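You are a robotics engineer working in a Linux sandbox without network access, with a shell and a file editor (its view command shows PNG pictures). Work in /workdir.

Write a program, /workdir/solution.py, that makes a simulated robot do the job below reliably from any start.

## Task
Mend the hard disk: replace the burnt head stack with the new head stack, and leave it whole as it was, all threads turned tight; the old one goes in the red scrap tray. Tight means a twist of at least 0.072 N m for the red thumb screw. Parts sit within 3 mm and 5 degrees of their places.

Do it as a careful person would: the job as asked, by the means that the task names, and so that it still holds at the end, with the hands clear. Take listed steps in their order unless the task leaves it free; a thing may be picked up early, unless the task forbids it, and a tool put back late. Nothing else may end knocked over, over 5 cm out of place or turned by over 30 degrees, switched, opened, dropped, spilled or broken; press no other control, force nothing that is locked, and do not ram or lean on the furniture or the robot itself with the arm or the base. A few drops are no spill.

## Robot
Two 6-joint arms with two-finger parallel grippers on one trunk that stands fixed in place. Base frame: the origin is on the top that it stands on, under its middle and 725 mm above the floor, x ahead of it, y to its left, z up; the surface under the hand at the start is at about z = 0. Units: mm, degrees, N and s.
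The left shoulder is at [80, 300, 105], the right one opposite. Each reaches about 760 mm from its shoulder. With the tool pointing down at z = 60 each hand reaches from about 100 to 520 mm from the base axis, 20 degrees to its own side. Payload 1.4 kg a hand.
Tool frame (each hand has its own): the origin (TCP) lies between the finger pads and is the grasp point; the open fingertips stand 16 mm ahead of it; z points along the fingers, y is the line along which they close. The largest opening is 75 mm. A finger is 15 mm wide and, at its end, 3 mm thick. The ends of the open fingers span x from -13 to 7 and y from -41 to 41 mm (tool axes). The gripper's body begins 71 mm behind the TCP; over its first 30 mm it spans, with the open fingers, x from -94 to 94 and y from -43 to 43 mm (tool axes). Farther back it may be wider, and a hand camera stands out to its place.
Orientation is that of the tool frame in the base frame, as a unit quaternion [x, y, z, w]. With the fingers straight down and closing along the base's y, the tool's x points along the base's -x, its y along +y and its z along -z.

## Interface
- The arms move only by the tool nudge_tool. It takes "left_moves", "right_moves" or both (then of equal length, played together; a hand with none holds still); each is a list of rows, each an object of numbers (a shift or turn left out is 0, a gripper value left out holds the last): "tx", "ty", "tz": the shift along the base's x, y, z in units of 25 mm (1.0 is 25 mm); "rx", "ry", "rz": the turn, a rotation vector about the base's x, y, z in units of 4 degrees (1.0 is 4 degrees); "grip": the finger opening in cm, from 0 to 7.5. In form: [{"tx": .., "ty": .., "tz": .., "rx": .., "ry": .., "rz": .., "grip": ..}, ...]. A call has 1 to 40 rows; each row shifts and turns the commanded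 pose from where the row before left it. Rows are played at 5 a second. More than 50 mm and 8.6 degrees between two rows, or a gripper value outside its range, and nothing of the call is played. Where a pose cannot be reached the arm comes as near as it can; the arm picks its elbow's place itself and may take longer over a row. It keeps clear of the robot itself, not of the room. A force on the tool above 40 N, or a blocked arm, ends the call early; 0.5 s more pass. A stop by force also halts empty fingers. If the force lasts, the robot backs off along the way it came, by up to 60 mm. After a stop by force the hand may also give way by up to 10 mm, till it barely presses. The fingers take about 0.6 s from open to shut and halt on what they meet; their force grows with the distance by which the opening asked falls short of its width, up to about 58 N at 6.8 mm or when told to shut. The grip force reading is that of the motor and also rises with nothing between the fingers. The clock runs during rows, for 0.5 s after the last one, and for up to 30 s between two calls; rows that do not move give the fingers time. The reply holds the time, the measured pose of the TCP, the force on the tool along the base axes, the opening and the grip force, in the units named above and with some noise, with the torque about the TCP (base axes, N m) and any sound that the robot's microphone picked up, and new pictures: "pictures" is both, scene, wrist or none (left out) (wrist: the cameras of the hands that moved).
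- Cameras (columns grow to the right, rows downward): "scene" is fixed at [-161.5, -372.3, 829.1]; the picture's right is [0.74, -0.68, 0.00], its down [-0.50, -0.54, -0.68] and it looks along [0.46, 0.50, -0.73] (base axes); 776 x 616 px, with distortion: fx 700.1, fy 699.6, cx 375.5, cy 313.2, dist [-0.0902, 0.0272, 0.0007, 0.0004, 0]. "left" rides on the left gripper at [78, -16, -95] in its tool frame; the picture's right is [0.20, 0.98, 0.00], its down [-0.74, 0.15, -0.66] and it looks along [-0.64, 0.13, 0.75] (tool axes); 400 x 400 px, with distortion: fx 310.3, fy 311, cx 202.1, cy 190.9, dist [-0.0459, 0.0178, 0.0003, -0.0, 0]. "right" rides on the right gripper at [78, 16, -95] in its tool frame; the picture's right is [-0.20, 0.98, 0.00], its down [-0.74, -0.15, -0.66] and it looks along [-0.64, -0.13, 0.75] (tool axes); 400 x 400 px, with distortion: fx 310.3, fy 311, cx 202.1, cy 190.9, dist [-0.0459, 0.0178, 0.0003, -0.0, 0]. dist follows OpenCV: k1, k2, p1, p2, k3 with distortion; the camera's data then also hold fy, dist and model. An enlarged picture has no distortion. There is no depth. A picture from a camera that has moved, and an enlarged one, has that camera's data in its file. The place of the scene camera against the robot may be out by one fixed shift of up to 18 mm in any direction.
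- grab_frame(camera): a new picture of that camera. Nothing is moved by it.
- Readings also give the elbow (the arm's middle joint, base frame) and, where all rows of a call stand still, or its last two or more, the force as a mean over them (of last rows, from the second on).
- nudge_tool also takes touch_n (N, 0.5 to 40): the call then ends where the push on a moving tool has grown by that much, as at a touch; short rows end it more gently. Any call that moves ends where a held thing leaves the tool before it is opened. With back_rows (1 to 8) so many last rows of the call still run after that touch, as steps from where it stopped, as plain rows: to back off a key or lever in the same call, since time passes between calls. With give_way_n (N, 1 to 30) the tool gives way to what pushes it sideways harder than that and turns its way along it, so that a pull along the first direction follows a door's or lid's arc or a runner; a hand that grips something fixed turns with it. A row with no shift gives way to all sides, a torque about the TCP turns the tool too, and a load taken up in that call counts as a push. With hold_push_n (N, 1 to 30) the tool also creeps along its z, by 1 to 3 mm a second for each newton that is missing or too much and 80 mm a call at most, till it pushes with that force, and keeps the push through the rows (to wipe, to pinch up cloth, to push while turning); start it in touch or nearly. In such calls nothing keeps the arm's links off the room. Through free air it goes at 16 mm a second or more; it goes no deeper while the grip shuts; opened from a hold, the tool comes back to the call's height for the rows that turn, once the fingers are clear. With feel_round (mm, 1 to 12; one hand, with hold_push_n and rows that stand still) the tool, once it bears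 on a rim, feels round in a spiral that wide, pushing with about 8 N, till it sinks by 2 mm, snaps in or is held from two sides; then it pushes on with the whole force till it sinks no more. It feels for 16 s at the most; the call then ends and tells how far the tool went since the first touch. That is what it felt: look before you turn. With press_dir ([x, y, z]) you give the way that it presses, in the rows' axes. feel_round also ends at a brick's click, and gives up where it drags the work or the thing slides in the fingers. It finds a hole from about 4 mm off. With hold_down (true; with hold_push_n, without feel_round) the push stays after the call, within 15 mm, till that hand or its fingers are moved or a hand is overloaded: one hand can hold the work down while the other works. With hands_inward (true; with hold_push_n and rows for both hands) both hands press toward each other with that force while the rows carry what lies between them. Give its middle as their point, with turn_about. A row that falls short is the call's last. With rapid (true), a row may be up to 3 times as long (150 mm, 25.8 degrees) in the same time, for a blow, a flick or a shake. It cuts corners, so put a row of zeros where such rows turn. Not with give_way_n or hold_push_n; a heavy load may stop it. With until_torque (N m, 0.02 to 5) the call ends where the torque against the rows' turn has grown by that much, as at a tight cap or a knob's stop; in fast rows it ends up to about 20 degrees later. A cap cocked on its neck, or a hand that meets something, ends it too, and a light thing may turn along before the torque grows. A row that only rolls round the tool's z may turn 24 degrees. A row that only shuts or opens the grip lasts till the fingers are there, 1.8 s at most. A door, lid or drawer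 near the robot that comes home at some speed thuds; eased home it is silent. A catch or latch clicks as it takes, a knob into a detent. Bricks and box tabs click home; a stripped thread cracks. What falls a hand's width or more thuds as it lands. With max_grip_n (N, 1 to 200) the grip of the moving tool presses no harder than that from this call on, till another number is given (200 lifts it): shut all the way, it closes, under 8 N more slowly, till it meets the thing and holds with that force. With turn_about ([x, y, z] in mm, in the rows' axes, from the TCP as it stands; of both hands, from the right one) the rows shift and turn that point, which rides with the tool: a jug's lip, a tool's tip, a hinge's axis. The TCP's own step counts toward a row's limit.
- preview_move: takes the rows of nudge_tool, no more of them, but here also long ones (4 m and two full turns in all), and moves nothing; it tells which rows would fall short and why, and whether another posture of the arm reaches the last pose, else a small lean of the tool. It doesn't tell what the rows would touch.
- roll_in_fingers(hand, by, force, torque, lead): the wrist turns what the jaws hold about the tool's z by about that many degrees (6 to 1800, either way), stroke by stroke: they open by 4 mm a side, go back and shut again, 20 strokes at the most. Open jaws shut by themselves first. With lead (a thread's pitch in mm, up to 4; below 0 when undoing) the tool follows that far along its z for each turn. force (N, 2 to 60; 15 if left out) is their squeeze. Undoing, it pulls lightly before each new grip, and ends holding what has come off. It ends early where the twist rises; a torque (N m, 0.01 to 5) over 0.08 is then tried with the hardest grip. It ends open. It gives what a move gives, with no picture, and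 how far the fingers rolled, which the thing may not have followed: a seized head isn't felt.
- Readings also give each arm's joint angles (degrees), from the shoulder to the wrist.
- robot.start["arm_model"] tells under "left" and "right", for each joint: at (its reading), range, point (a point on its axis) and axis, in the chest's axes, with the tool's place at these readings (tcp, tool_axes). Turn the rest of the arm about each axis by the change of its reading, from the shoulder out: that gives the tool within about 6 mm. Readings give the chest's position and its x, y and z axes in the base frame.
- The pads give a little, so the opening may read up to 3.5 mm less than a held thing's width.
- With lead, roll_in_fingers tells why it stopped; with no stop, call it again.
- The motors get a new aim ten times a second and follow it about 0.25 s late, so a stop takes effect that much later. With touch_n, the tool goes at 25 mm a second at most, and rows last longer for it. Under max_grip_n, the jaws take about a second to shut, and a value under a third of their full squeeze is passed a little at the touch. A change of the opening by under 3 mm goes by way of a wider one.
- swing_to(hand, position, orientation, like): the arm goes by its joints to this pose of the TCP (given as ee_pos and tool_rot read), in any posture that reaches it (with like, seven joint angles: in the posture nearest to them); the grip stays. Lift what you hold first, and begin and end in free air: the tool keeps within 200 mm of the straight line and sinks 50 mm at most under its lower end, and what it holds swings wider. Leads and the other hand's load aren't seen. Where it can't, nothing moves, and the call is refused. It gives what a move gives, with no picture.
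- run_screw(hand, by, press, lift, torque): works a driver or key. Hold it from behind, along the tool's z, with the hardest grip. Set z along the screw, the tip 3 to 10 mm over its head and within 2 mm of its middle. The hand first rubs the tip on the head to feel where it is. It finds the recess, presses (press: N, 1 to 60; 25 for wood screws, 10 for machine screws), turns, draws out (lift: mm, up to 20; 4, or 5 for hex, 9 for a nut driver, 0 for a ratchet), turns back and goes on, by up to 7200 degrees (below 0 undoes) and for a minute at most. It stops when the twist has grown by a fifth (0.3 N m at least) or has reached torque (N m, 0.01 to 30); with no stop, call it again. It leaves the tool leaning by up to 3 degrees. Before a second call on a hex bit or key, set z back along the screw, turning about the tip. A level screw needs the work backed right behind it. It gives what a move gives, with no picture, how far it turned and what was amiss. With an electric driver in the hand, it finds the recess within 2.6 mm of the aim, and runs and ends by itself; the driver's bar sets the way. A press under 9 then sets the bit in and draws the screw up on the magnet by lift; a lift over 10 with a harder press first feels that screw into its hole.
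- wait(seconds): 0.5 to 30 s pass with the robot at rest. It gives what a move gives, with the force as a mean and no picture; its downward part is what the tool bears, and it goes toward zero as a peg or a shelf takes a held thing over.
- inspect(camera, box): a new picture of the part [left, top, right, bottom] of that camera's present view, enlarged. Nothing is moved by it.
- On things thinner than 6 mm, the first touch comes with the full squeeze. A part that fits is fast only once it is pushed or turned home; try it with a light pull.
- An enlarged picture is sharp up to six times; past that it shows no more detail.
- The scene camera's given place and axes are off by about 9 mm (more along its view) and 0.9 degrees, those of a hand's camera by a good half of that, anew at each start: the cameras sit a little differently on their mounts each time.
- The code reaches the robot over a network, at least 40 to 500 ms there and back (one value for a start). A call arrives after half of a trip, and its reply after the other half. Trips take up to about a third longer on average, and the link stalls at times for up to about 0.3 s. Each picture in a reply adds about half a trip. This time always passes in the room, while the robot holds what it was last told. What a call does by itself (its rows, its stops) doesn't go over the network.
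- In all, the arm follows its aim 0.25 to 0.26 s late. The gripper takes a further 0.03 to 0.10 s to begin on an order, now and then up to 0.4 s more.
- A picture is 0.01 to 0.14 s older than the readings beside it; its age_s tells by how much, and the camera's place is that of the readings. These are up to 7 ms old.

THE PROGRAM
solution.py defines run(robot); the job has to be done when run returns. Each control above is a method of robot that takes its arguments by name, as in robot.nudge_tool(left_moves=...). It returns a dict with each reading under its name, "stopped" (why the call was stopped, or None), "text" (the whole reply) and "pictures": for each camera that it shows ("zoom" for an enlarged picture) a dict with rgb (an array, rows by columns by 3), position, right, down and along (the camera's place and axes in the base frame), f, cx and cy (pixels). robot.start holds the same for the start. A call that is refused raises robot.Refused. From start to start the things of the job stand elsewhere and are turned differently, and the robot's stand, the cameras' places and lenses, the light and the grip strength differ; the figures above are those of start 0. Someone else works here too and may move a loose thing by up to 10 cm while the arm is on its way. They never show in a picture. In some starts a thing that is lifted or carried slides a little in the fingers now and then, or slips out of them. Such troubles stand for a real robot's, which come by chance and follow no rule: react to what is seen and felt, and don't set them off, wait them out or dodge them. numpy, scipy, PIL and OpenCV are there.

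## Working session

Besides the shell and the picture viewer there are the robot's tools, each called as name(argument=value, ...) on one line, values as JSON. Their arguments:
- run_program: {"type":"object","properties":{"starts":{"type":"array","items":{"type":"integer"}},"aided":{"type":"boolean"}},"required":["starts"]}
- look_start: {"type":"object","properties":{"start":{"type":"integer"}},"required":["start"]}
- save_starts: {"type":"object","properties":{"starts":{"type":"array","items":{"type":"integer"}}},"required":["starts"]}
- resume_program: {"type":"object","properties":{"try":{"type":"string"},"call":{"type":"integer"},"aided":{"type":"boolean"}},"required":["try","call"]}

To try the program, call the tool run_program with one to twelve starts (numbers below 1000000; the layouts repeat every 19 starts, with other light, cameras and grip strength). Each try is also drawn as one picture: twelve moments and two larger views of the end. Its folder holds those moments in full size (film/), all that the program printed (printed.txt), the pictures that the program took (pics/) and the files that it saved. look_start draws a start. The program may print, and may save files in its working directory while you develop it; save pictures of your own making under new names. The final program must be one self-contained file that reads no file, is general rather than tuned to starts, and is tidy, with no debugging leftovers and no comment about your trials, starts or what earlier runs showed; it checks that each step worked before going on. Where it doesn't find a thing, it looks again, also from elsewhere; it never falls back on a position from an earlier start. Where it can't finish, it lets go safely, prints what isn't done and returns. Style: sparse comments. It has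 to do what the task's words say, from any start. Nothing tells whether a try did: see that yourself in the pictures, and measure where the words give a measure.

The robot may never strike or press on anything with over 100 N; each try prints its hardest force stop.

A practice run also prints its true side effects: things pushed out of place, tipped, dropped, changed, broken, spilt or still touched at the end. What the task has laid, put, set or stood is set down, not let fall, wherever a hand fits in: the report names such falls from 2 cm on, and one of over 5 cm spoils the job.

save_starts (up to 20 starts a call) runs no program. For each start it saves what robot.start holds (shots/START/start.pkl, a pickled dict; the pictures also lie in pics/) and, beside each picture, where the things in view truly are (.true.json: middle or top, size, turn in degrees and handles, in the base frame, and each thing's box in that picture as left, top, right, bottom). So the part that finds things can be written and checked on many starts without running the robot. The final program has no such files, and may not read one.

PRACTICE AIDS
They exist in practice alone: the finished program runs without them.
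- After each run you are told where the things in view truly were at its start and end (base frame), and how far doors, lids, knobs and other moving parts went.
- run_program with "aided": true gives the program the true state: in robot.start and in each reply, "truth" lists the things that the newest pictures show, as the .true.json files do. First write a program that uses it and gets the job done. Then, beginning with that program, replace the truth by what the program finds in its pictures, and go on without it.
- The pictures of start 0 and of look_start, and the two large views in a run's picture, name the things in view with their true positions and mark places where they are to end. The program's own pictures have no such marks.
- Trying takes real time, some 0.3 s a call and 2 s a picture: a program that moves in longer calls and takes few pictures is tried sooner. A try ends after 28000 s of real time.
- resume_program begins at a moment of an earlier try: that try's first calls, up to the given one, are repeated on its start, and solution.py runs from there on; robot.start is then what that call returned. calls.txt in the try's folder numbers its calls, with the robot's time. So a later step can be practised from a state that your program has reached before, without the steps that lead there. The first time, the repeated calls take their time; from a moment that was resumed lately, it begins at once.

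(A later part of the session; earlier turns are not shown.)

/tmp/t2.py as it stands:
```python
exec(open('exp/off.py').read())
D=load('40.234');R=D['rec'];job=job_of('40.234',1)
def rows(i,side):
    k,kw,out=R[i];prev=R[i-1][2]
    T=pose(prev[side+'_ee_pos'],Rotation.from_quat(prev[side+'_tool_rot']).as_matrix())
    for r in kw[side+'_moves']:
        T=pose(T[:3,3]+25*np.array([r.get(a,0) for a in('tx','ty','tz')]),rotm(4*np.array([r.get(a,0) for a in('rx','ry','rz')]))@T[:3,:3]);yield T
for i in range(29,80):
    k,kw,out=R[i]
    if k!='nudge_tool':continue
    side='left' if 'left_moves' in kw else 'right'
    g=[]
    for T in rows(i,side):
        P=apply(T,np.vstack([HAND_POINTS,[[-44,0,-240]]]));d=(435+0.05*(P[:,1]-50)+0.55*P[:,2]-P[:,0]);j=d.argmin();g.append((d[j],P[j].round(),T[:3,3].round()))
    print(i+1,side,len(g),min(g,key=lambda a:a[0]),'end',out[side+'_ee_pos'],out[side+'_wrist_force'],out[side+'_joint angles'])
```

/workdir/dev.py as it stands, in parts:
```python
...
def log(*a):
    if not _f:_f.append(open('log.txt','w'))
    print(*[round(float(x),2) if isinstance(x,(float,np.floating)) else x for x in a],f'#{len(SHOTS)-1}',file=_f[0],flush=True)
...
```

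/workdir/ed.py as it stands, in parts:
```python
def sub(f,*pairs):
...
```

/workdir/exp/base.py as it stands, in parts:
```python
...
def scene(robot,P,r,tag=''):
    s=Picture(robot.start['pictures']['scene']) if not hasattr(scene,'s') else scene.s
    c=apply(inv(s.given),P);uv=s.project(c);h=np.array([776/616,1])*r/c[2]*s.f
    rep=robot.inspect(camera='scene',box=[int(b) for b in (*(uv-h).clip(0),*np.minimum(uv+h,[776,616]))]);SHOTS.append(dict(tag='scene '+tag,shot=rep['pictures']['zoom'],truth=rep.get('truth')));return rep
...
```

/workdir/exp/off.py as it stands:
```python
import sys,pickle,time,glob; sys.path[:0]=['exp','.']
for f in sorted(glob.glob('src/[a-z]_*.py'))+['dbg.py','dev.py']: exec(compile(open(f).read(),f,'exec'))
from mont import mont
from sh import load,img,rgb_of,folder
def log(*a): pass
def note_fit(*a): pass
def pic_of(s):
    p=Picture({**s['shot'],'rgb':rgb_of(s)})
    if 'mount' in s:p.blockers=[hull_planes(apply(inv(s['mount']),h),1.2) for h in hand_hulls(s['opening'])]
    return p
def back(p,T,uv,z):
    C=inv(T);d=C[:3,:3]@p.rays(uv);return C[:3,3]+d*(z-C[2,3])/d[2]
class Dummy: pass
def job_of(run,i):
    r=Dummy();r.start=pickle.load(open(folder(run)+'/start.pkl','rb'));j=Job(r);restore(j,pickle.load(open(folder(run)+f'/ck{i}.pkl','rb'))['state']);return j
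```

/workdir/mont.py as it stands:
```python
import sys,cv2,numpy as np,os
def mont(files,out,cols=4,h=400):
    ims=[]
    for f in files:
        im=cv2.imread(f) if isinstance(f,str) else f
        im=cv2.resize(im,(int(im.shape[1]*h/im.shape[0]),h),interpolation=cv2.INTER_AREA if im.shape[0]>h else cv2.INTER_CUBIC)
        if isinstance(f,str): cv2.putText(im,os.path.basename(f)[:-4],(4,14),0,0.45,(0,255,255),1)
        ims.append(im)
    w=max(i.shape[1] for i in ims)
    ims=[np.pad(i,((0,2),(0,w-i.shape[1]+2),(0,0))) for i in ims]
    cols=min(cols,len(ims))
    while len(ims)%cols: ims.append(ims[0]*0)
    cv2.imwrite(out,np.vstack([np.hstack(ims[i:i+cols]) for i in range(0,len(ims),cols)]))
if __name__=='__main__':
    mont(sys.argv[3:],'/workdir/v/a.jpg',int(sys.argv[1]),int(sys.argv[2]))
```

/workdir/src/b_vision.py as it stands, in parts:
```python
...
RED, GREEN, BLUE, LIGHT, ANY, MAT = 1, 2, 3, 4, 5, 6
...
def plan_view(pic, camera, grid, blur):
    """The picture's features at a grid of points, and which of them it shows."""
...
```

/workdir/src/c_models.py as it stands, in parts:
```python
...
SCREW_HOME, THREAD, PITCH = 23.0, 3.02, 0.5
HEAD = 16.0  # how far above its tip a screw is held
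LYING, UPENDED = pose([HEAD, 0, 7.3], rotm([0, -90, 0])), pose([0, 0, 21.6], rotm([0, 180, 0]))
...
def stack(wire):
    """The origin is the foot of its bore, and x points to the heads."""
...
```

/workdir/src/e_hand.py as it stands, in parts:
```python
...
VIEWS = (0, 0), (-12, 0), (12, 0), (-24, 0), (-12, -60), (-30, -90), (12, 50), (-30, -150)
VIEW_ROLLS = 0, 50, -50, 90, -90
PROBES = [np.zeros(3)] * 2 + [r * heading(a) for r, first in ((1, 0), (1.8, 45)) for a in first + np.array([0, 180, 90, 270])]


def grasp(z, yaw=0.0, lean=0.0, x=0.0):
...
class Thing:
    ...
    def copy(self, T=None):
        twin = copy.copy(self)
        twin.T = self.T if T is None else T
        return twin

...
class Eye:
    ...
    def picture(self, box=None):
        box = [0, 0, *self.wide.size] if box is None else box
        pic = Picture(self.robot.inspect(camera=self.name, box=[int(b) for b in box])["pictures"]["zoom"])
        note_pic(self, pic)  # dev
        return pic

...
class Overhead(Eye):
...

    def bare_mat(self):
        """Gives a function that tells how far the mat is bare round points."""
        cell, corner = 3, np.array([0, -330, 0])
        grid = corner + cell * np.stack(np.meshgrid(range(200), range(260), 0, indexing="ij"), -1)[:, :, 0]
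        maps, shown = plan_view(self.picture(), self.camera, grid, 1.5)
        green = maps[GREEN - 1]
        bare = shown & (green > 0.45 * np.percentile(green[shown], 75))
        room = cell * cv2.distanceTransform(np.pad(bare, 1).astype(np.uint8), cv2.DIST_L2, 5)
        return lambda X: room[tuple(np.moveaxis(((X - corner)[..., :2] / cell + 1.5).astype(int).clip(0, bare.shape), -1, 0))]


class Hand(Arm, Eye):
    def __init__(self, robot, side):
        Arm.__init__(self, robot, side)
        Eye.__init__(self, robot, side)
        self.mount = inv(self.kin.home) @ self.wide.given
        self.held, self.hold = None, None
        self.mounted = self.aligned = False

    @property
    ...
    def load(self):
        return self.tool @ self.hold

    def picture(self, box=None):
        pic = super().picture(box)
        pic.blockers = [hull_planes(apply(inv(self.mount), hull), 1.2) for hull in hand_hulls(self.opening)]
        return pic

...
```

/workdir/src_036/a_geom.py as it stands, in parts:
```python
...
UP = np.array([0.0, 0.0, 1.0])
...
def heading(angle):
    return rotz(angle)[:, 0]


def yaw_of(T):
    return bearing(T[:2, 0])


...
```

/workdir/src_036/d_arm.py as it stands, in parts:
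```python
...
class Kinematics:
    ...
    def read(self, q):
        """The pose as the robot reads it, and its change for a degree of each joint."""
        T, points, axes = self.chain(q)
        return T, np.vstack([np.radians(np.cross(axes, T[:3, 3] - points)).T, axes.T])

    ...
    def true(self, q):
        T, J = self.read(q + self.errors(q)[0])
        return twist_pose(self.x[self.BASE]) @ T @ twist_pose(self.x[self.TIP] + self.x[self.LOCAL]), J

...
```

View /workdir/v/a.jpg

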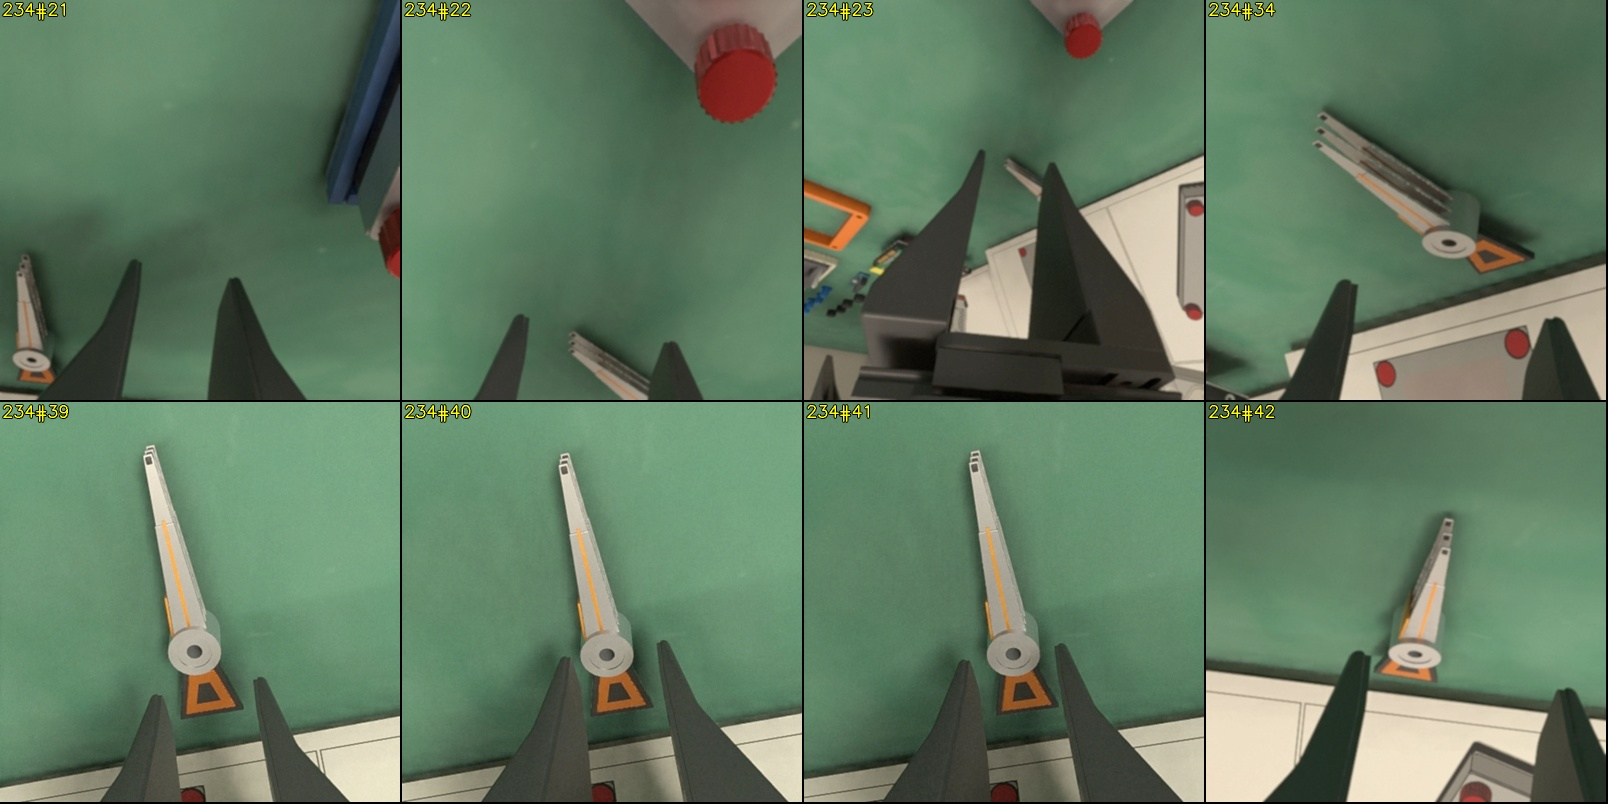

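```bash
cd /workdir && sed -i "s/prev=R\[i-1\]\[2\]/prev=[r[2] for r in R[:i] if 'left_ee_pos' in r[2]][-1]/" /tmp/t2.py && python3 /tmp/t2.py | sed 's/np.float64//; s/array//g' | cut -c1-220
```

```text
31 left 1 ((157.72433430959836), ([394., 579., 165.]), ([303., 534., 113.])) end [303.4, 533.9, 112.8] [-1.8, -1.5, -1.1] [-44.4, 25.2, 0.0, 76.6, 78.9, 89.2, 1.2]
32 left 30 ((-24.63510531064935), ([554., 219., 156.]), ([460., 227.,  92.])) end [296.2, -90.3, 57.1] [1.9, -2.5, 1.1] [57.4, 43.4, 0.0, 59.3, 69.4, 96.8, 44.8]
34 left 1 ((112.0928497187723), ([386., -74., 126.]), ([296., -90.,  57.])) end [296.3, -90.2, 57.1] [0.4, -3.1, 1.6] [57.4, 43.3, 0.0, 59.3, 69.4, 96.7, 44.8]
35 left 11 ((110.04409203627381), ([387., -74., 123.]), ([296., -89.,  56.])) end [295.7, -89.6, 74.9] [1.2, -3.4, 0.0] [57.4, 44.3, 0.0, 53.6, 74.8, 96.7, 44.7]
36 left 10 ((134.1208899217312), ([385., -72., 163.]), ([296., -90.,  94.])) end [286.0, -85.2, 93.4] [-1.1, 1.4, -1.2] [59.0, 40.7, 0.0, 55.7, 72.2, 87.6, -3.3]
43 left 28 ((5.719266358134178), ([536., 213., 178.]), ([441., 202., 115.])) end [301.9, 535.8, 112.4] [1.4, 1.7, 1.3] [-44.7, 25.3, 0.0, 76.6, 78.8, 89.4, 0.7]
51 left 25 ((7.104873992333864), ([536., 240., 178.]), ([456., 221.,  99.])) end [313.2, -73.8, 95.2] [-1.8, 0.8, 1.2] [55.1, 21.7, 0.0, 87.9, 40.2, 87.3, -2.6]
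53 left 27 ((4.710151290122894), ([534., 249., 170.]), ([450., 228.,  95.])) end [303.9, 534.0, 113.4] [0.3, 0.5, -0.4] [-44.4, 25.3, 0.0, 76.4, 79.0, 89.2, 0.9]
55 right 27 ((22.14514394573257), ([ 490., -329.,  175.]), ([ 396., -296.,  120.])) end [206.5, 5.4, 104.8] [-0.9, 0.1, 0.1] [64.1, 24.0, 0.0, 79.8, 75.4, 89.5, -0.2]
57 right 9 ((240.26198940709583), ([244.,   4.,  94.]), ([215.,   1., 109.])) end [214.5, 4.9, 102.5] [0.4, 1.2, 0.1] [70.6, 19.1, 0.0, 87.6, 72.8, 92.0, -61.4]
59 right 15 ((209.8986519140758), ([308., -31., 157.]), ([213.,   0., 101.])) end [212.1, 0.2, 101.3] [-1.6, -1.0, -0.6] [57.8, 18.7, 0.0, 87.8, 72.8, 91.9, 56.6]
61 right 1 ((211.57022580904732), ([306., -32., 158.]), ([212.,   0., 101.])) end [211.9, 0.3, 101.4] [-0.4, -1.2, -1.2] [57.9, 18.7, 0.0, 87.8, 72.8, 91.9, 56.5]
62 right 16 ((0.3482818056352244), ([ 481., -121.,  100.]), ([ 385., -152.,   45.])) end [380.2, -150.7, 50.9] [4.2, 1.2, 1.5] [23.0, 27.5, 0.0, 87.0, 64.8, 92.3, 25.6]
65 right 9 ((0.31788311713052053), ([ 475., -122.,   88.]), ([ 380., -154.,   32.])) end [376.6, -153.3, 35.0] [-2.6, -0.9, 1.3] [22.6, 26.7, 0.0, 91.8, 60.0, 91.5, 24.6]
67 right 4 ((0.9098960156700855), ([ 476., -124.,   92.]), ([ 383., -156.,   34.])) end [376.6, -153.1, 35.1] [-0.9, -1.1, 0.5] [22.7, 26.7, 0.0, 91.8, 60.0, 91.7, 24.6]
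68 right 4 ((1.3808720073122913), ([ 476., -123.,   92.]), ([ 383., -156.,   34.])) end [376.8, -153.5, 35.1] [-0.6, -0.2, -0.1] [22.8, 26.7, 0.0, 91.8, 60.0, 92.0, 24.6]
69 right 4 ((1.1270316311524766), ([ 476., -122.,   92.]), ([ 384., -156.,   34.])) end [377.2, -154.2, 34.9] [-3.4, -1.3, -0.4] [22.8, 26.7, 0.0, 91.8, 60.0, 92.2, 24.5]
70 right 4 ((0.7550974220147282), ([ 476., -122.,   92.]), ([ 384., -156.,   34.])) end [377.5, -154.7, 35.0] [0.3, 0.5, -0.2] [22.8, 26.7, 0.0, 91.8, 60.0, 92.4, 24.5]
71 right 4 ((0.8369217043127719), ([ 477., -123.,   93.]), ([ 385., -156.,   34.])) end [377.8, -154.8, 35.0] [1.2, -1.0, 1.5] [22.8, 26.7, 0.0, 91.8, 59.9, 92.5, 24.4]
72 right 4 ((0.7271179347033012), ([ 477., -123.,   93.]), ([ 385., -157.,   34.])) end [377.8, -154.9, 35.0] [1.3, 0.4, 1.4] [22.8, 26.7, 0.0, 91.8, 59.9, 92.6, 24.4]
73 right 4 ((0.7585642518869236), ([ 477., -122.,   93.]), ([ 385., -157.,   34.])) end [378.0, -155.3, 35.0] [2.5, 1.1, 1.6] [22.8, 26.6, 0.0, 91.8, 59.9, 92.7, 24.3]
74 right 12 ((-8.974846752819928), ([ 470., -122.,   63.]), ([ 373., -157.,   14.])) end [377.5, -155.5, 33.9] [-7.2, -1.6, 4.6] [22.8, 26.8, 0.0, 91.8, 60.0, 92.7, 24.3]
76 right 4 ((-5.738315109264079), ([ 475., -188.,   83.]), ([ 383., -153.,   25.])) end [377.5, -155.3, 33.7] [-5.5, -1.4, 5.3] [22.8, 26.9, 0.0, 91.8, 60.0, 92.7, 24.2]
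78 right 4 ((-6.795387411681872), ([ 476., -123.,   78.]), ([ 382., -157.,   23.])) end [377.6, -155.4, 33.7] [-6.8, -2.9, 4.5] [22.8, 26.9, 0.0, 91.7, 60.0, 92.7, 24.2]
79 right 4 ((-5.927669727584259), ([ 473., -189.,   80.]), ([ 380., -154.,   22.])) end [377.2, -155.6, 34.1] [-4.4, -1.7, 5.0] [22.8, 27.2, 0.0, 91.3, 60.6, 92.7, 24.2]
80 right 4 ((-6.489303705486975), ([ 471., -190.,   76.]), ([ 377., -155.,   20.])) end [376.8, -155.1, 34.1] [-6.4, -1.8, 5.1] [22.9, 27.5, 0.0, 91.0, 61.0, 92.6, 24.1]
```

```bash
cd /workdir && cat > lf.py <<'E'
import sys,glob,cv2,numpy as np
from mont import mont
out=[]
for r in sys.argv[1:]:
  for d in sorted(glob.glob(f'runs/{int(r):03d}_start*')):
    fs=sorted(glob.glob(d+'/film/*'));a,b=[cv2.imread(f,0) for f in (fs[0],fs[-1])]
    m=np.dstack([a,a,b])[:,68:572].copy();cv2.putText(m,d.split('start')[1],(4,30),0,1,(0,255,255),2);out.append(m)
mont(out,'/workdir/v/a.jpg',6 if len(out)>12 else 4,260 if len(out)>12 else 320)
E
python3 lf.py 31 36 40; cat src/b_vision.py | sed -n 1,400p
```

```text
# ---------------------------------------------------------------- fitting shapes to pictures

# What grows across an edge toward its inside; a minus sign means that it falls.
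RED, GREEN, BLUE, LIGHT, ANY, MAT = 1, 2, 3, 4, 5, 6


class Picture:
    """An undistorted picture with its colour features, scaled so that 1 is a clear step."""

    def __init__(self, shot):
        self.rgb = np.ascontiguousarray(shot["rgb"]).astype(np.uint8)
        self.f, self.centre = shot["f"], np.array([shot["cx"], shot["cy"]]) - 0.5
        axes = np.array([shot["right"], shot["down"], shot["along"]]).T
        self.given = pose(shot["position"], Rotation.from_matrix(axes).as_matrix())
        self.size = np.array(self.rgb.shape[1::-1])
        self.blockers = []
        self.smooth = cv2.GaussianBlur(self.rgb.astype(np.float32), (0, 0), 0.8)
        r, g, b = cv2.split(self.smooth)
        total = r + g + b + 24
        light, red = np.log(total) / 0.25, (r - g) / total / 0.1
        self.features = np.stack([red.clip(0.4), (g - np.maximum(r, b)) / total / 0.05, (b - g) / total / 0.1,
                                  light, light, (-1.3 * red).clip(-0.2)])

    def project(self, P):
        return P[..., :2] / np.maximum(P[..., 2:], 1) * self.f + self.centre

    def rays(self, uv):
        d = (np.asarray(uv, float) - self.centre) / self.f
        return np.concatenate([d, np.ones_like(d[..., :1])], -1)

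    def holds(self, uv, margin=0):
        return ((uv >= margin) & (uv <= self.size - 1 - margin)).all(-1)

    def feature(self, kind, uv):
        u = np.clip(np.rint(uv[..., 0]).astype(np.int32), 0, self.size[0] - 1)
        v = np.clip(np.rint(uv[..., 1]).astype(np.int32), 0, self.size[1] - 1)
        return self.features[abs(kind) - 1, v, u]

    def contrast(self, kind, uv, reach):
        step = self.feature(kind, uv - reach) - self.feature(kind, uv + reach)
        return np.clip(np.where(kind == ANY, abs(step), np.sign(kind) * step), -0.3, 1)


def hull_planes(points, grow=0.0):
    planes = np.unique(ConvexHull(points).equations.round(4), axis=0)
    planes[:, 3] -= grow
    return planes


def hidden(X, eye, solids):
    """Which points have a convex solid between them and the eye."""
    out = np.zeros(len(X), bool)
    for planes in solids:
        start = X @ planes[:, :3].T + planes[:, 3]
        slope = planes[:, :3] @ eye + planes[:, 3] - start
        t = -start / np.where(abs(slope) < 1e-9, 1e-9, slope)
        out |= np.where(slope < 0, t, 0).max(1).clip(0) < np.where(slope < 0, 1, t).min(1).clip(None, 1)
    return out


class Shape:
    """A thing built of upright convex prisms, kept as points along their edges."""

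    def __init__(self):
        self.rows = np.zeros((0, 15))
        self.solids, self.corners, self.names = [], [], []

    def prism(self, name, outline, z0, z1, rim=0, crease=0, step=2.5, foot=None, side=None, top=None):
        """rim, foot and side tell the outline's kind of edge there, crease that of the top's near edges."""
        foot, side = (rim if k is None else k for k in (foot, side))
        part, rows = len(self.names), []
        low = np.c_[outline, np.full(len(outline), z0)]
        high = np.c_[outline if top is None else top, np.full(len(outline), z1)]
        rise = unit(high - low) if z1 > z0 else np.tile(UP, (len(low), 1))
        out = unit(np.cross(np.roll(low, -1, 0) - low, rise))
        loops = [(high, UP, out, rim, crease), (low, -UP, out, foot, 0)] if z1 > z0 else [(high, UP, 0.02 * out - UP, rim, 0)]
        for loop, cap, sides, kind, inner in loops:
            for p, d, n in zip(loop, np.roll(loop, -1, 0) - loop, sides):
                count = max(1, round(norm(d) / step))
                rows += [[*(p + (k + 0.5) / count * d), *unit(d), *cap, *n, kind, inner, part] for k in range(count)]
        count = round((z1 - z0) / step * 1.5)
        for i, (p, d) in enumerate(zip(low, high - low)):
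            rows += [[*(p + (k + 0.5) / count * d), *rise[i], *out[i - 1], *out[i], side, 0, part] for k in range(count)]
        rows = np.array(rows)
        self.rows = np.vstack([self.rows, rows[(rows[:, 12:14] != 0).any(1)]])
        self.names.append(name)
        if z1 > z0:
            every = max(1, len(low) // 16)
            self.corners.append(np.vstack([low[::every], high[::every]]))
            self.solids.append(hull_planes(self.corners[-1], -0.12))
        return self

    def plus(self, other, T=np.eye(4), edges=True):
        both, rows = Shape(), other.rows.copy() if edges else other.rows[:0].copy()
        rows[:, :12] = (rows[:, :12].reshape(-1, 3) @ T[:3, :3].T).reshape(-1, 12)
        rows[:, :3] += T[:3, 3]
        rows[:, 14] += len(self.names)
        both.rows, both.names = np.vstack([self.rows, rows]), self.names + other.names
        both.solids = self.solids + other.solids_at(T)
        both.corners = self.corners + [apply(T, c) for c in other.corners]
        return both

    def only(self, *names):
        some = Shape().plus(self)
        some.rows = some.rows[[self.names[int(part)] in names for part in some.rows[:, 14]]]
        return some

    @property
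    def middle(self):
        return (self.rows[:, :3].min(0) + self.rows[:, :3].max(0)) / 2

    @property
    def radius(self):
        return norm(self.rows[:, :3] - self.middle, axis=1).max()

    def distance(self, X):
        """A lower bound of each point's distance from the shape."""
        return np.min([(X @ planes[:, :3].T + planes[:, 3]).max(-1) for planes in self.solids], 0)

    def solids_at(self, T):
        return [planes @ inv(T) for planes in self.solids]

    def edges(self, pic, T, anywhere=False):
        """The edge points in view: row, pixel, outward normal, kind, pixel shift for a twist."""
        eye, rows = inv(T)[:3, 3], self.rows
        sight = unit(eye - rows[:, :3])
        first, second = (sight * rows[:, 6:9]).sum(1), (sight * rows[:, 9:12]).sum(1)
        both = (first > 0) & (second > 0)
        kind = np.where(both, rows[:, 13], np.where((first > 0) | (second > 0), rows[:, 12], 0)).astype(int)
        P = apply(T, rows[:, :3])
        keep = np.flatnonzero((kind != 0) & (P[:, 2] > 20))
        if not anywhere:
            keep = keep[pic.holds(pic.project(P[keep]), 4)]
            keep = keep[~hidden(P[keep], np.zeros(3), pic.blockers)]
        keep = keep[~hidden(rows[keep, :3], eye, self.solids)]
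        rows, P, R = rows[keep], P[keep], T[:3, :3]
        flow = np.zeros((len(P), 2, 3))
        flow[:, 0, 0] = flow[:, 1, 1] = 1
        flow[:, :, 2] = -P[:, :2] / P[:, 2:]
        flow = (flow * (pic.f / P[:, 2, None, None])) @ R
        facing = np.where(first[keep, None] > 0, rows[:, 6:9], rows[:, 9:12])
        other = rows[:, 6:9] + rows[:, 9:12] - facing
        outward = other - facing * (other * facing).sum(1, keepdims=True)
        normal = unit(np.einsum("nij,nj->ni", flow, rows[:, 3:6])[:, ::-1] * [1, -1])
        normal *= np.sign(np.einsum("ni,nij,nj->n", normal, flow, outward))[:, None]
        flow = np.concatenate([flow, np.radians(np.cross(rows[:, None, :3], flow))], 2)
        return keep, pic.project(P), normal, kind[keep], flow


def find_edges(pic, uv, normal, kind, reach):
    """Offset along each normal of the best edge of its kind, and how clear that edge is."""
    s = np.arange(-reach - 2, reach + 3, dtype=np.float32)
    line = (uv[:, None] + normal[:, None] * s[:, None]).astype(np.float32)
    aside = (normal[:, None, ::-1] * [1.5, -1.5]).astype(np.float32)
    colour = sum(cv2.remap(pic.smooth, line + k * aside, None, cv2.INTER_LINEAR,
                           borderMode=cv2.BORDER_REPLICATE) for k in (-1, 0, 1)) / 3
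    slope = norm(colour[:, 2:] - colour[:, :-2], axis=2)
    low, mid, high = slope[:, :-2], slope[:, 1:-1], slope[:, 2:]
    sharp = mid / (norm(colour[:, 2:-2], axis=2) + 30)
    fits = pic.contrast(kind[:, None], line[:, 2:-2], normal[:, None] * 2.5).clip(0)
    score = np.where(kind[:, None] == ANY, 1, fits) * sharp / (sharp + 0.08) * ((mid >= low) & (mid > high))
    i = np.arange(len(uv))
    k = (score * (1 - 0.4 * (s[2:-2] / reach) ** 2)).argmax(1)
    bend = np.maximum(2 * mid[i, k] - low[i, k] - high[i, k], 1e-6)
    return s[2:-2][k] + np.clip((high[i, k] - low[i, k]) / bend / 2, -0.5, 0.5), score[i, k]


def search(pic, shape, T, cov, tries=1200):
    """Coarse random search for the pose whose outline stands out best."""
    _, uv, normal, kind, flow = shape.edges(pic, T)
    rng = np.random.default_rng(0)
    if len(uv) < 8:
        return T
    pick = rng.permutation(len(uv))[:160]
    uv, normal, flow = (a[pick].astype(np.float32) for a in (uv, normal, flow))
    best, root = np.zeros((1, 6)), np.linalg.cholesky(cov + 1e-9 * np.eye(6))
    blur = np.median(norm(flow @ root, axis=(1, 2)))
    while blur > 1.5:
        x = best[rng.integers(len(best), size=tries)] + rng.normal(size=(tries, 6)) @ root.T
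        x[:len(best)] = best
        at = uv + (x.astype(np.float32) @ flow.reshape(-1, 6).T).reshape(tries, -1, 2)
        reach = rng.uniform(2, 2.5 + blur / 3, (len(uv), 1)).astype(np.float32)
        score = (pic.contrast(kind[pick], at, normal * reach) * pic.holds(at)).mean(1)
        best = x[np.argsort(-score)[:10]]
        root, blur, tries = root * 0.55, blur * 0.55, max(400, tries * 2 // 3)
    return T @ twist_pose(best[0])


def plan_view(pic, camera, grid, blur):
    """The picture's features at a grid of points, and which of them it shows."""
    P = apply(inv(camera), grid)
    uv, sigma = pic.project(P).astype(np.float32), blur * pic.f / max(np.median(P[..., 2]), 100)
    maps = [cv2.remap(cv2.GaussianBlur(f, (0, 0), sigma), uv, None, cv2.INTER_LINEAR, borderMode=cv2.BORDER_REPLICATE)
            for f in pic.features]
    return maps, pic.holds(uv)


def peaks(scores, count):
    for _ in range(count):
        i, j = np.unravel_index(scores.argmax(), scores.shape)
        yield scores[i, j], i, j
        scores[max(0, i - 8):i + 9, max(0, j - 8):j + 9] = -1


def sweep(pic, camera, shape, centre, half, rest):
    """The places within a square where the shape's outline stands out best, each with its score."""
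    cell, middle = max(0.8, shape.radius / 28), apply(rest, shape.middle)
    origin, n, pad = np.r_[centre[:2], middle[2]], int(half / cell), 45
    steps = np.arange(-n - pad, n + pad + 1) * cell
    maps, shown = plan_view(pic, camera, origin + np.stack(np.meshgrid(steps, steps, 0, indexing="ij"), -1)[:, :, 0], 0.4 * cell)

    @functools.cache
    def response(kind, way):
        dx, dy, _ = 1.2 * heading(22.5 * way)
        inner, outer = (cv2.warpAffine(maps[abs(kind) - 1], np.array([[1, 0, k * dy], [0, 1, k * dx]]), shown.shape,
                                       borderMode=cv2.BORDER_REPLICATE) for k in (1, -1))
        step = abs(inner - outer) if kind == ANY else (inner - outer) * (1 if kind > 0 else -1)
        return step.clip(-0.3, 1) * shown

    def cells(uv):
        rays = pic.rays(uv) @ camera[:3, :3].T
        return (camera[:3, 3] - origin + rays * (origin[2] - camera[2, 3]) / rays[:, 2:])[:, :2] / cell

    def placed(i, j, yaw):
        return flat_pose(*(origin[:2] + np.array([i, j]) * cell), middle[2], yaw) @ pose(-middle) @ rest

    yaws, size = np.arange(0, 360, 5), 2 * n + 1
    scores = np.zeros((len(yaws), size, size), np.float32)
    for score, yaw in zip(scores, yaws):
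        _, uv, normal, kind, _ = shape.edges(pic, inv(camera) @ placed(0, 0, yaw), anywhere=True)
        at = cells(uv)
        ways = np.rint(bearing((cells(uv + normal[:, ::-1] * [-1, 1]) - at).T) / 22.5 + 4).astype(int) % 16
        at = (np.rint(at).astype(int) + pad).clip(0, 2 * pad)
        some = range(0, len(uv), max(1, len(uv) // 120))
        for k in some:
            score += response(int(kind[k]), int(ways[k]))[at[k, 0]:, at[k, 1]:][:size, :size]
        score /= max(len(some), 1)
    return [(score, placed(i - n, j - n, yaws[scores[:, i, j].argmax()])) for score, i, j in peaks(scores.max(0), 3)]


def red_blobs(pic, camera, centre, half):
    """The places within a square that are red in a patch as big as a screw's head, each with its score."""
    cell, pad = 1.5, 20
    steps = np.arange(-half / cell - pad, half / cell + pad) * cell
    grid = np.stack(np.meshgrid(centre[0] + steps, centre[1] + steps, 10, indexing="ij"), -1)[:, :, 0]
    maps, shown = plan_view(pic, camera, grid, 0.6)
    red = np.float32((maps[RED - 1] > 2) & shown)
    blobs = 1.6 * (cv2.GaussianBlur(red, (0, 0), 2.5) - cv2.GaussianBlur(red, (0, 0), 7))
    return [(score, pose(grid[i + pad, j + pad])) for score, i, j in peaks(blobs[pad:-pad, pad:-pad], 6)]


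class Fit:
    """The pose of a shape in a camera's frame, from pictures taken at one place."""

    def __init__(self, pics, shape, T, cov, coarse=True, tries=1200):
        guess, prior = T, np.linalg.inv(cov + 1e-9 * np.eye(6))
        if coarse:
            T = search(pics[0], shape, T, cov, tries)
        self.shape, self.info, self.share, self.count, self.matches = shape, np.zeros((6, 6)), 0.0, 0, []
        for reach in (7, 4, 3):
            self.matches = []
            for pic in pics:
                keep, uv, normal, kind, flow = shape.edges(pic, T)
                if len(keep):
                    offset, score = find_edges(pic, uv, normal, kind, reach)
                    self.matches.append((keep, offset, score, np.einsum("ni,nij->nj", normal, flow), uv, normal, pic))
            if not self.matches:
                break
            keep, offset, score, J = (np.concatenate([m[i] for m in self.matches]) for i in range(4))
            x, away = np.zeros(6), pose_twist(inv(guess) @ T)
            for width in np.geomspace(reach, max(0.6, reach / 6), 6):
                miss = offset - J @ x
                weight = np.where(score > 0.15, score, 0) / (1 + (miss / width) ** 2) ** 2
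                self.info = (J.T * weight) @ J
                x = np.linalg.solve(self.info + prior, (J.T * weight) @ offset - prior @ away)
            T = T @ twist_pose(x)
            good = (score > 0.2) & (abs(offset - J @ x) < 1.5)
            self.share, self.count = good.mean(), good.sum()
        self.T, self.cov = T, np.linalg.inv(self.info + prior)
        self.quality = self.share * min(1, self.count / 40)
```

View /workdir/v/a.jpg

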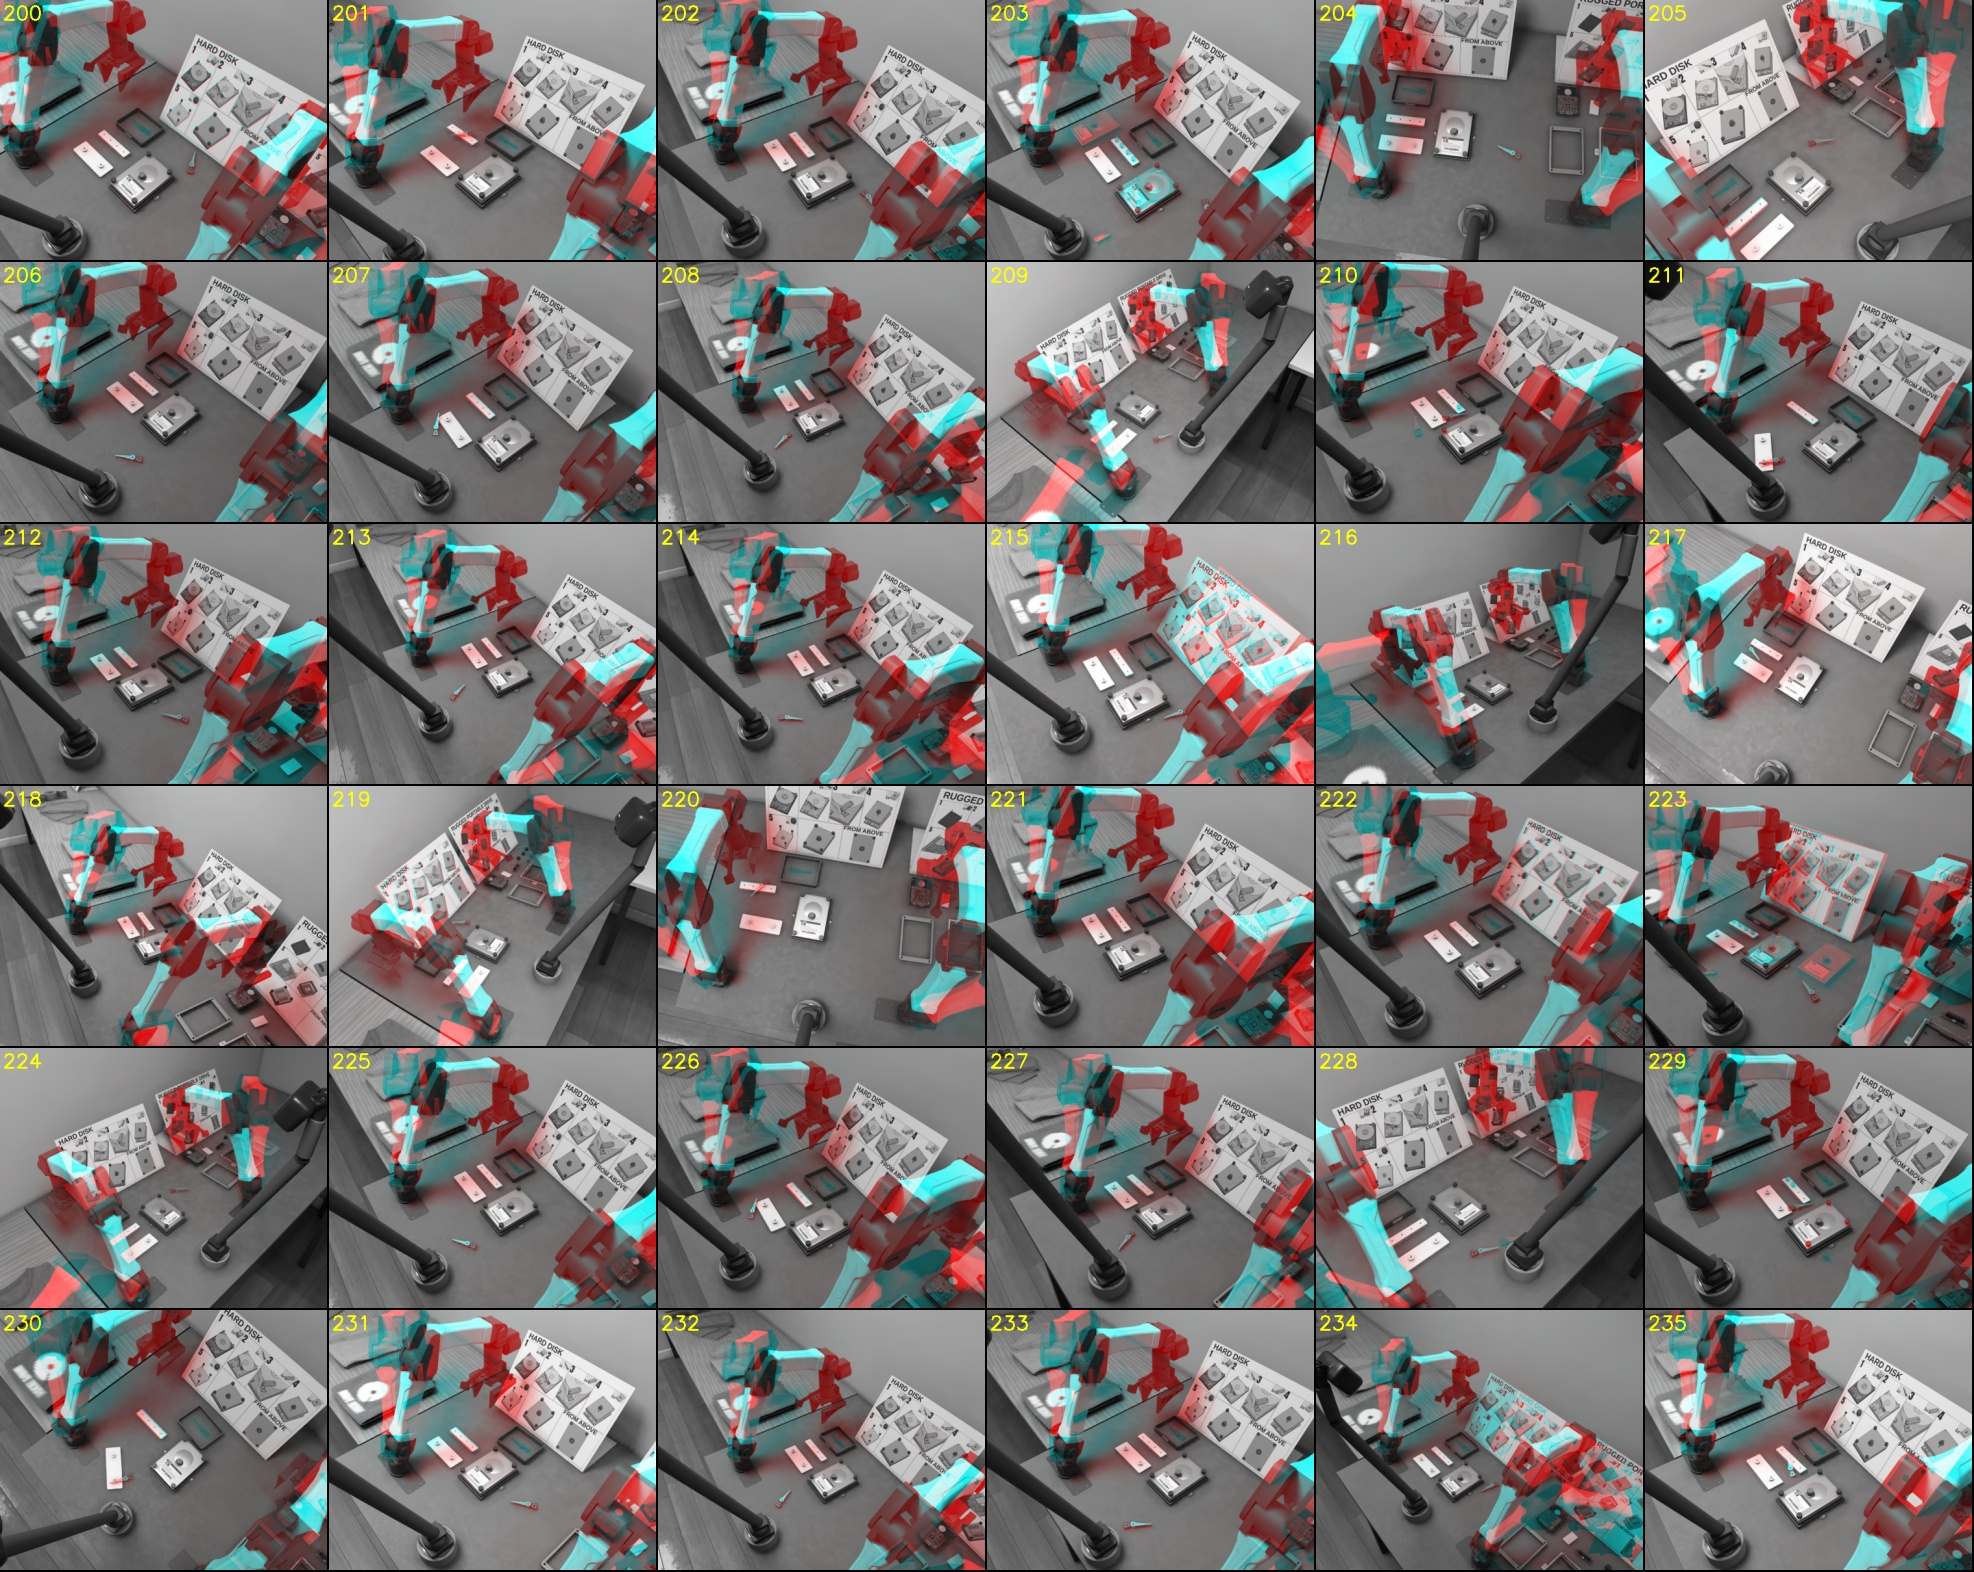

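```bash
cd /workdir && cp -r src src_040 && cat ed.py && python3 - <<'E'
from ed import sub
sub('e_',
('    def bare_mat(self):','class Hand(Arm, Eye):'),
'''    def mat(self):
        """Which points of the table's grid show the bare mat."""
        maps, shown = plan_view(self.picture(), self.camera, TABLE, 1.5)
        green = maps[GREEN - 1]
        return np.uint8(shown & (green > 0.45 * np.percentile(green[shown], 75)))

    def bare_mat(self):
        """Gives a function that tells how far the mat is bare round points."""
        room = CELL * cv2.distanceTransform(np.pad(self.mat(), 1), cv2.DIST_L2, 5)
        return lambda X: room[tuple(np.moveaxis(((X - TABLE[0, 0])[..., :2] / CELL + 1.5).astype(int).clip(0, TABLE.shape[:2]), -1, 0))]

    def leaflet(self):
        """The plane of the leaflet that leans at the back. Its foot is the longest straight line at which the bare mat ends."""
        bare = np.pad(self.mat(), ((0, 1), (0, 0)))
        ends = TABLE[bare[:-1] > cv2.dilate(bare, np.ones((45, 1)), anchor=(0, 0))[1:]]
        _, angle, far = max(((abs(ends @ heading(angle) - far) < CELL).sum(), angle, far)
                            for angle in np.arange(-15, 15, 0.5) for far in range(330, 600))
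        log("leaflet", _, angle, far)  # dev
        return np.r_[heading(angle) - LEAFLET_SLOPE * UP, -far]


''',
'''VIEW_ROLLS = 0, 50, -50, 90, -90
''','''VIEW_ROLLS = 0, 50, -50, 90, -90
CELL = 3
TABLE = [0, -330, 0] + CELL * np.stack(np.meshgrid(range(200), range(260), 0, indexing="ij"), -1)[:, :, 0]
''')
sub('c_','''HEAD = 16.0 ''','''LEAFLET_SLOPE = 0.52  # how far it leans back for each mm of height
HEAD = 16.0 ''')
E
grep -n "class Hand" src/e_hand.py; ls shots | head -50 | tr '\n' ' '; ls shots/0 shots/0/pics; python3 -c "
import json;d=json.load(open('shots/0/pics/000_scene.true.json'));print([o for o in (d if isinstance(d,list) else d['things']) if 'leaflet' in o['name']])"
```

```text
def sub(f,*pairs):
    p='/workdir/src/'+f if not f.startswith('/') else f
    import glob;p=glob.glob(p+'*')[0];s=open(p).read()
    for a,b in zip(pairs[::2],pairs[1::2]):
        if isinstance(a,tuple):
            i=s.index(a[0]);j=s.index(a[1],i+1) if a[1] else len(s);s=s[:i]+b+s[j:]
        else:
            assert s.count(a)==1,(s.count(a),a);s=s.replace(a,b)
    open(p,'w').write(s)
178:class Hand(Arm, Eye):
0 1 10 100 101 102 103 104 105 106 107 108 109 11 110 111 112 113 114 115 116 117 118 119 12 13 14 15 16 17 18 19 2 3 4 5 6 7 8 9 shots/0:
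pics
start.pkl

shots/0/pics:
000_left.json
000_left.png
000_left.true.json
000_right.json
000_right.png
000_right.true.json
000_scene.json
000_scene.png
000_scene.true.json
[{'name': 'portable drive leaflet', 'centre': [584.0, -520.0, 133.0], 'size': [420.0, 193.0, 265.0], 'yaw': -90.0, 'tilt': 0, 'foot_top_z': [0.0, 265.0], 'box': [715, 349, 784, 514]}, {'name': 'hard disk leaflet', 'centre': [573.0, -45.0, 133.0], 'size': [420.0, 193.0, 265.0], 'yaw': -89.0, 'tilt': 0, 'foot_top_z': [0.0, 265.0], 'box': [439, 97, 783, 417]}]
```

```bash
cd /workdir && cat > exp/t_leaf.py <<'E'
exec(open('exp/off.py').read())
import json
L={}
for s in os.listdir('shots'):
    for c in('scene','left','right'):
        d=json.load(open(f'shots/{s}/pics/000_{c}.true.json'))
        for o in (d if isinstance(d,list) else d['things']):
            if o['name'] in('hard disk leaflet','hard disk cover') and 'centre' in o: L.setdefault(int(s)%19,{})[o['name']]=(o['centre'],o['yaw'])
def log(*a): global LAST;LAST=a
for d in sorted(glob.glob('runs/031_*')+glob.glob('runs/036_*')+glob.glob('runs/040_*')):
    r=d[5:];n=int(r.split('start')[1]);S=load(r)['shots'];job=job_of(r,1)
    w=[s for s in S if s['side']=='scene' and s['shot']['f']<job.scene.wide.f*1.1]
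    if not w: print(n,'none');continue
    job.scene.picture=lambda:pic_of(w[-1] if len(w)<3 else w[-3]);t=time.time();pl=job.scene.leaflet();t=time.time()-t
    l=L[n%19];lf=l.get('hard disk leaflet');dk=l['hard disk cover'][0]
    tr=None if not lf else (np.array(lf[0])-dk)@heading(lf[1]+90)-96.5
    print(n,n%19,'votes',LAST[1],'ang',round(LAST[2]-yaw_of(job.disk.T),1),lf and lf[1]+90,'dist',round(-(job.disk.T[:,3]@pl),1),tr and round(tr,1),round(t,2))
E
python3 exp/t_leaf.py
```

```text
200 10 votes 122 ang 0.5 1.0 dist 216.4 212.4 0.45
201 11 votes 94 ang -0.2 None dist 228.6 None 0.42
202 12 votes 121 ang 0.3 None dist 219.2 None 0.41
203 13 votes 132 ang -0.3 0.0 dist 231.3 230.5 0.43
204 14 votes 126 ang 1.4 1.0 dist 214.8 213.6 0.42
205 15 votes 123 ang -2.6 None dist 221.8 None 0.4
206 16 votes 163 ang 0.7 None dist 221.8 None 0.4
207 17 votes 125 ang -2.5 -2.0 dist 209.8 210.9 0.34
208 18 votes 125 ang -1.9 None dist 219.1 None 0.41
209 0 votes 121 ang 2.2 1.0 dist 214.8 215.7 0.41
210 1 votes 142 ang -0.4 0.0 dist 223.1 222.5 0.41
211 2 votes 126 ang -1.5 -1.0 dist 232.3 232.0 0.42
212 3 votes 80 ang 0.7 None dist 232.9 None 0.4
213 4 votes 140 ang 2.2 None dist 215.9 None 0.43
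214 5 votes 100 ang 1.1 None dist 211.1 None 0.36
215 6 votes 120 ang -2.8 0.0 dist 223.3 210.5 0.33
216 7 votes 79 ang -0.1 -1.0 dist 204.3 204.5 0.37
217 8 votes 123 ang 0.2 None dist 208.9 None 0.34
218 9 votes 153 ang 1.4 None dist 219.3 None 0.4
219 10 votes 119 ang -0.0 1.0 dist 217.8 212.4 0.38
220 11 votes 154 ang 0.3 None dist 229.0 None 0.35
221 12 votes 123 ang 0.6 None dist 218.0 None 0.54
222 13 votes 120 ang -0.2 0.0 dist 233.4 230.5 0.39
223 14 votes 128 ang -0.3 1.0 dist 220.3 213.6 0.42
224 15 votes 120 ang -2.9 None dist 221.5 None 0.38
225 16 votes 163 ang 0.7 None dist 222.6 None 0.38
226 17 votes 120 ang -2.0 -2.0 dist 212.2 210.9 0.37
227 18 votes 120 ang -2.0 None dist 221.8 None 0.4
228 0 votes 114 ang 1.7 1.0 dist 217.9 215.7 0.41
229 1 votes 141 ang -0.4 0.0 dist 223.7 222.5 0.4
230 2 votes 129 ang -2.2 -1.0 dist 230.8 232.0 0.4
231 3 votes 142 ang -0.4 None dist 230.9 None 0.41
232 4 votes 150 ang 2.7 None dist 215.0 None 0.39
233 5 votes 102 ang 2.5 None dist 210.5 None 0.39
234 6 votes 82 ang -2.0 0.0 dist 216.5 210.5 0.38
235 7 votes 125 ang -1.1 -1.0 dist 205.1 204.5 0.38
```

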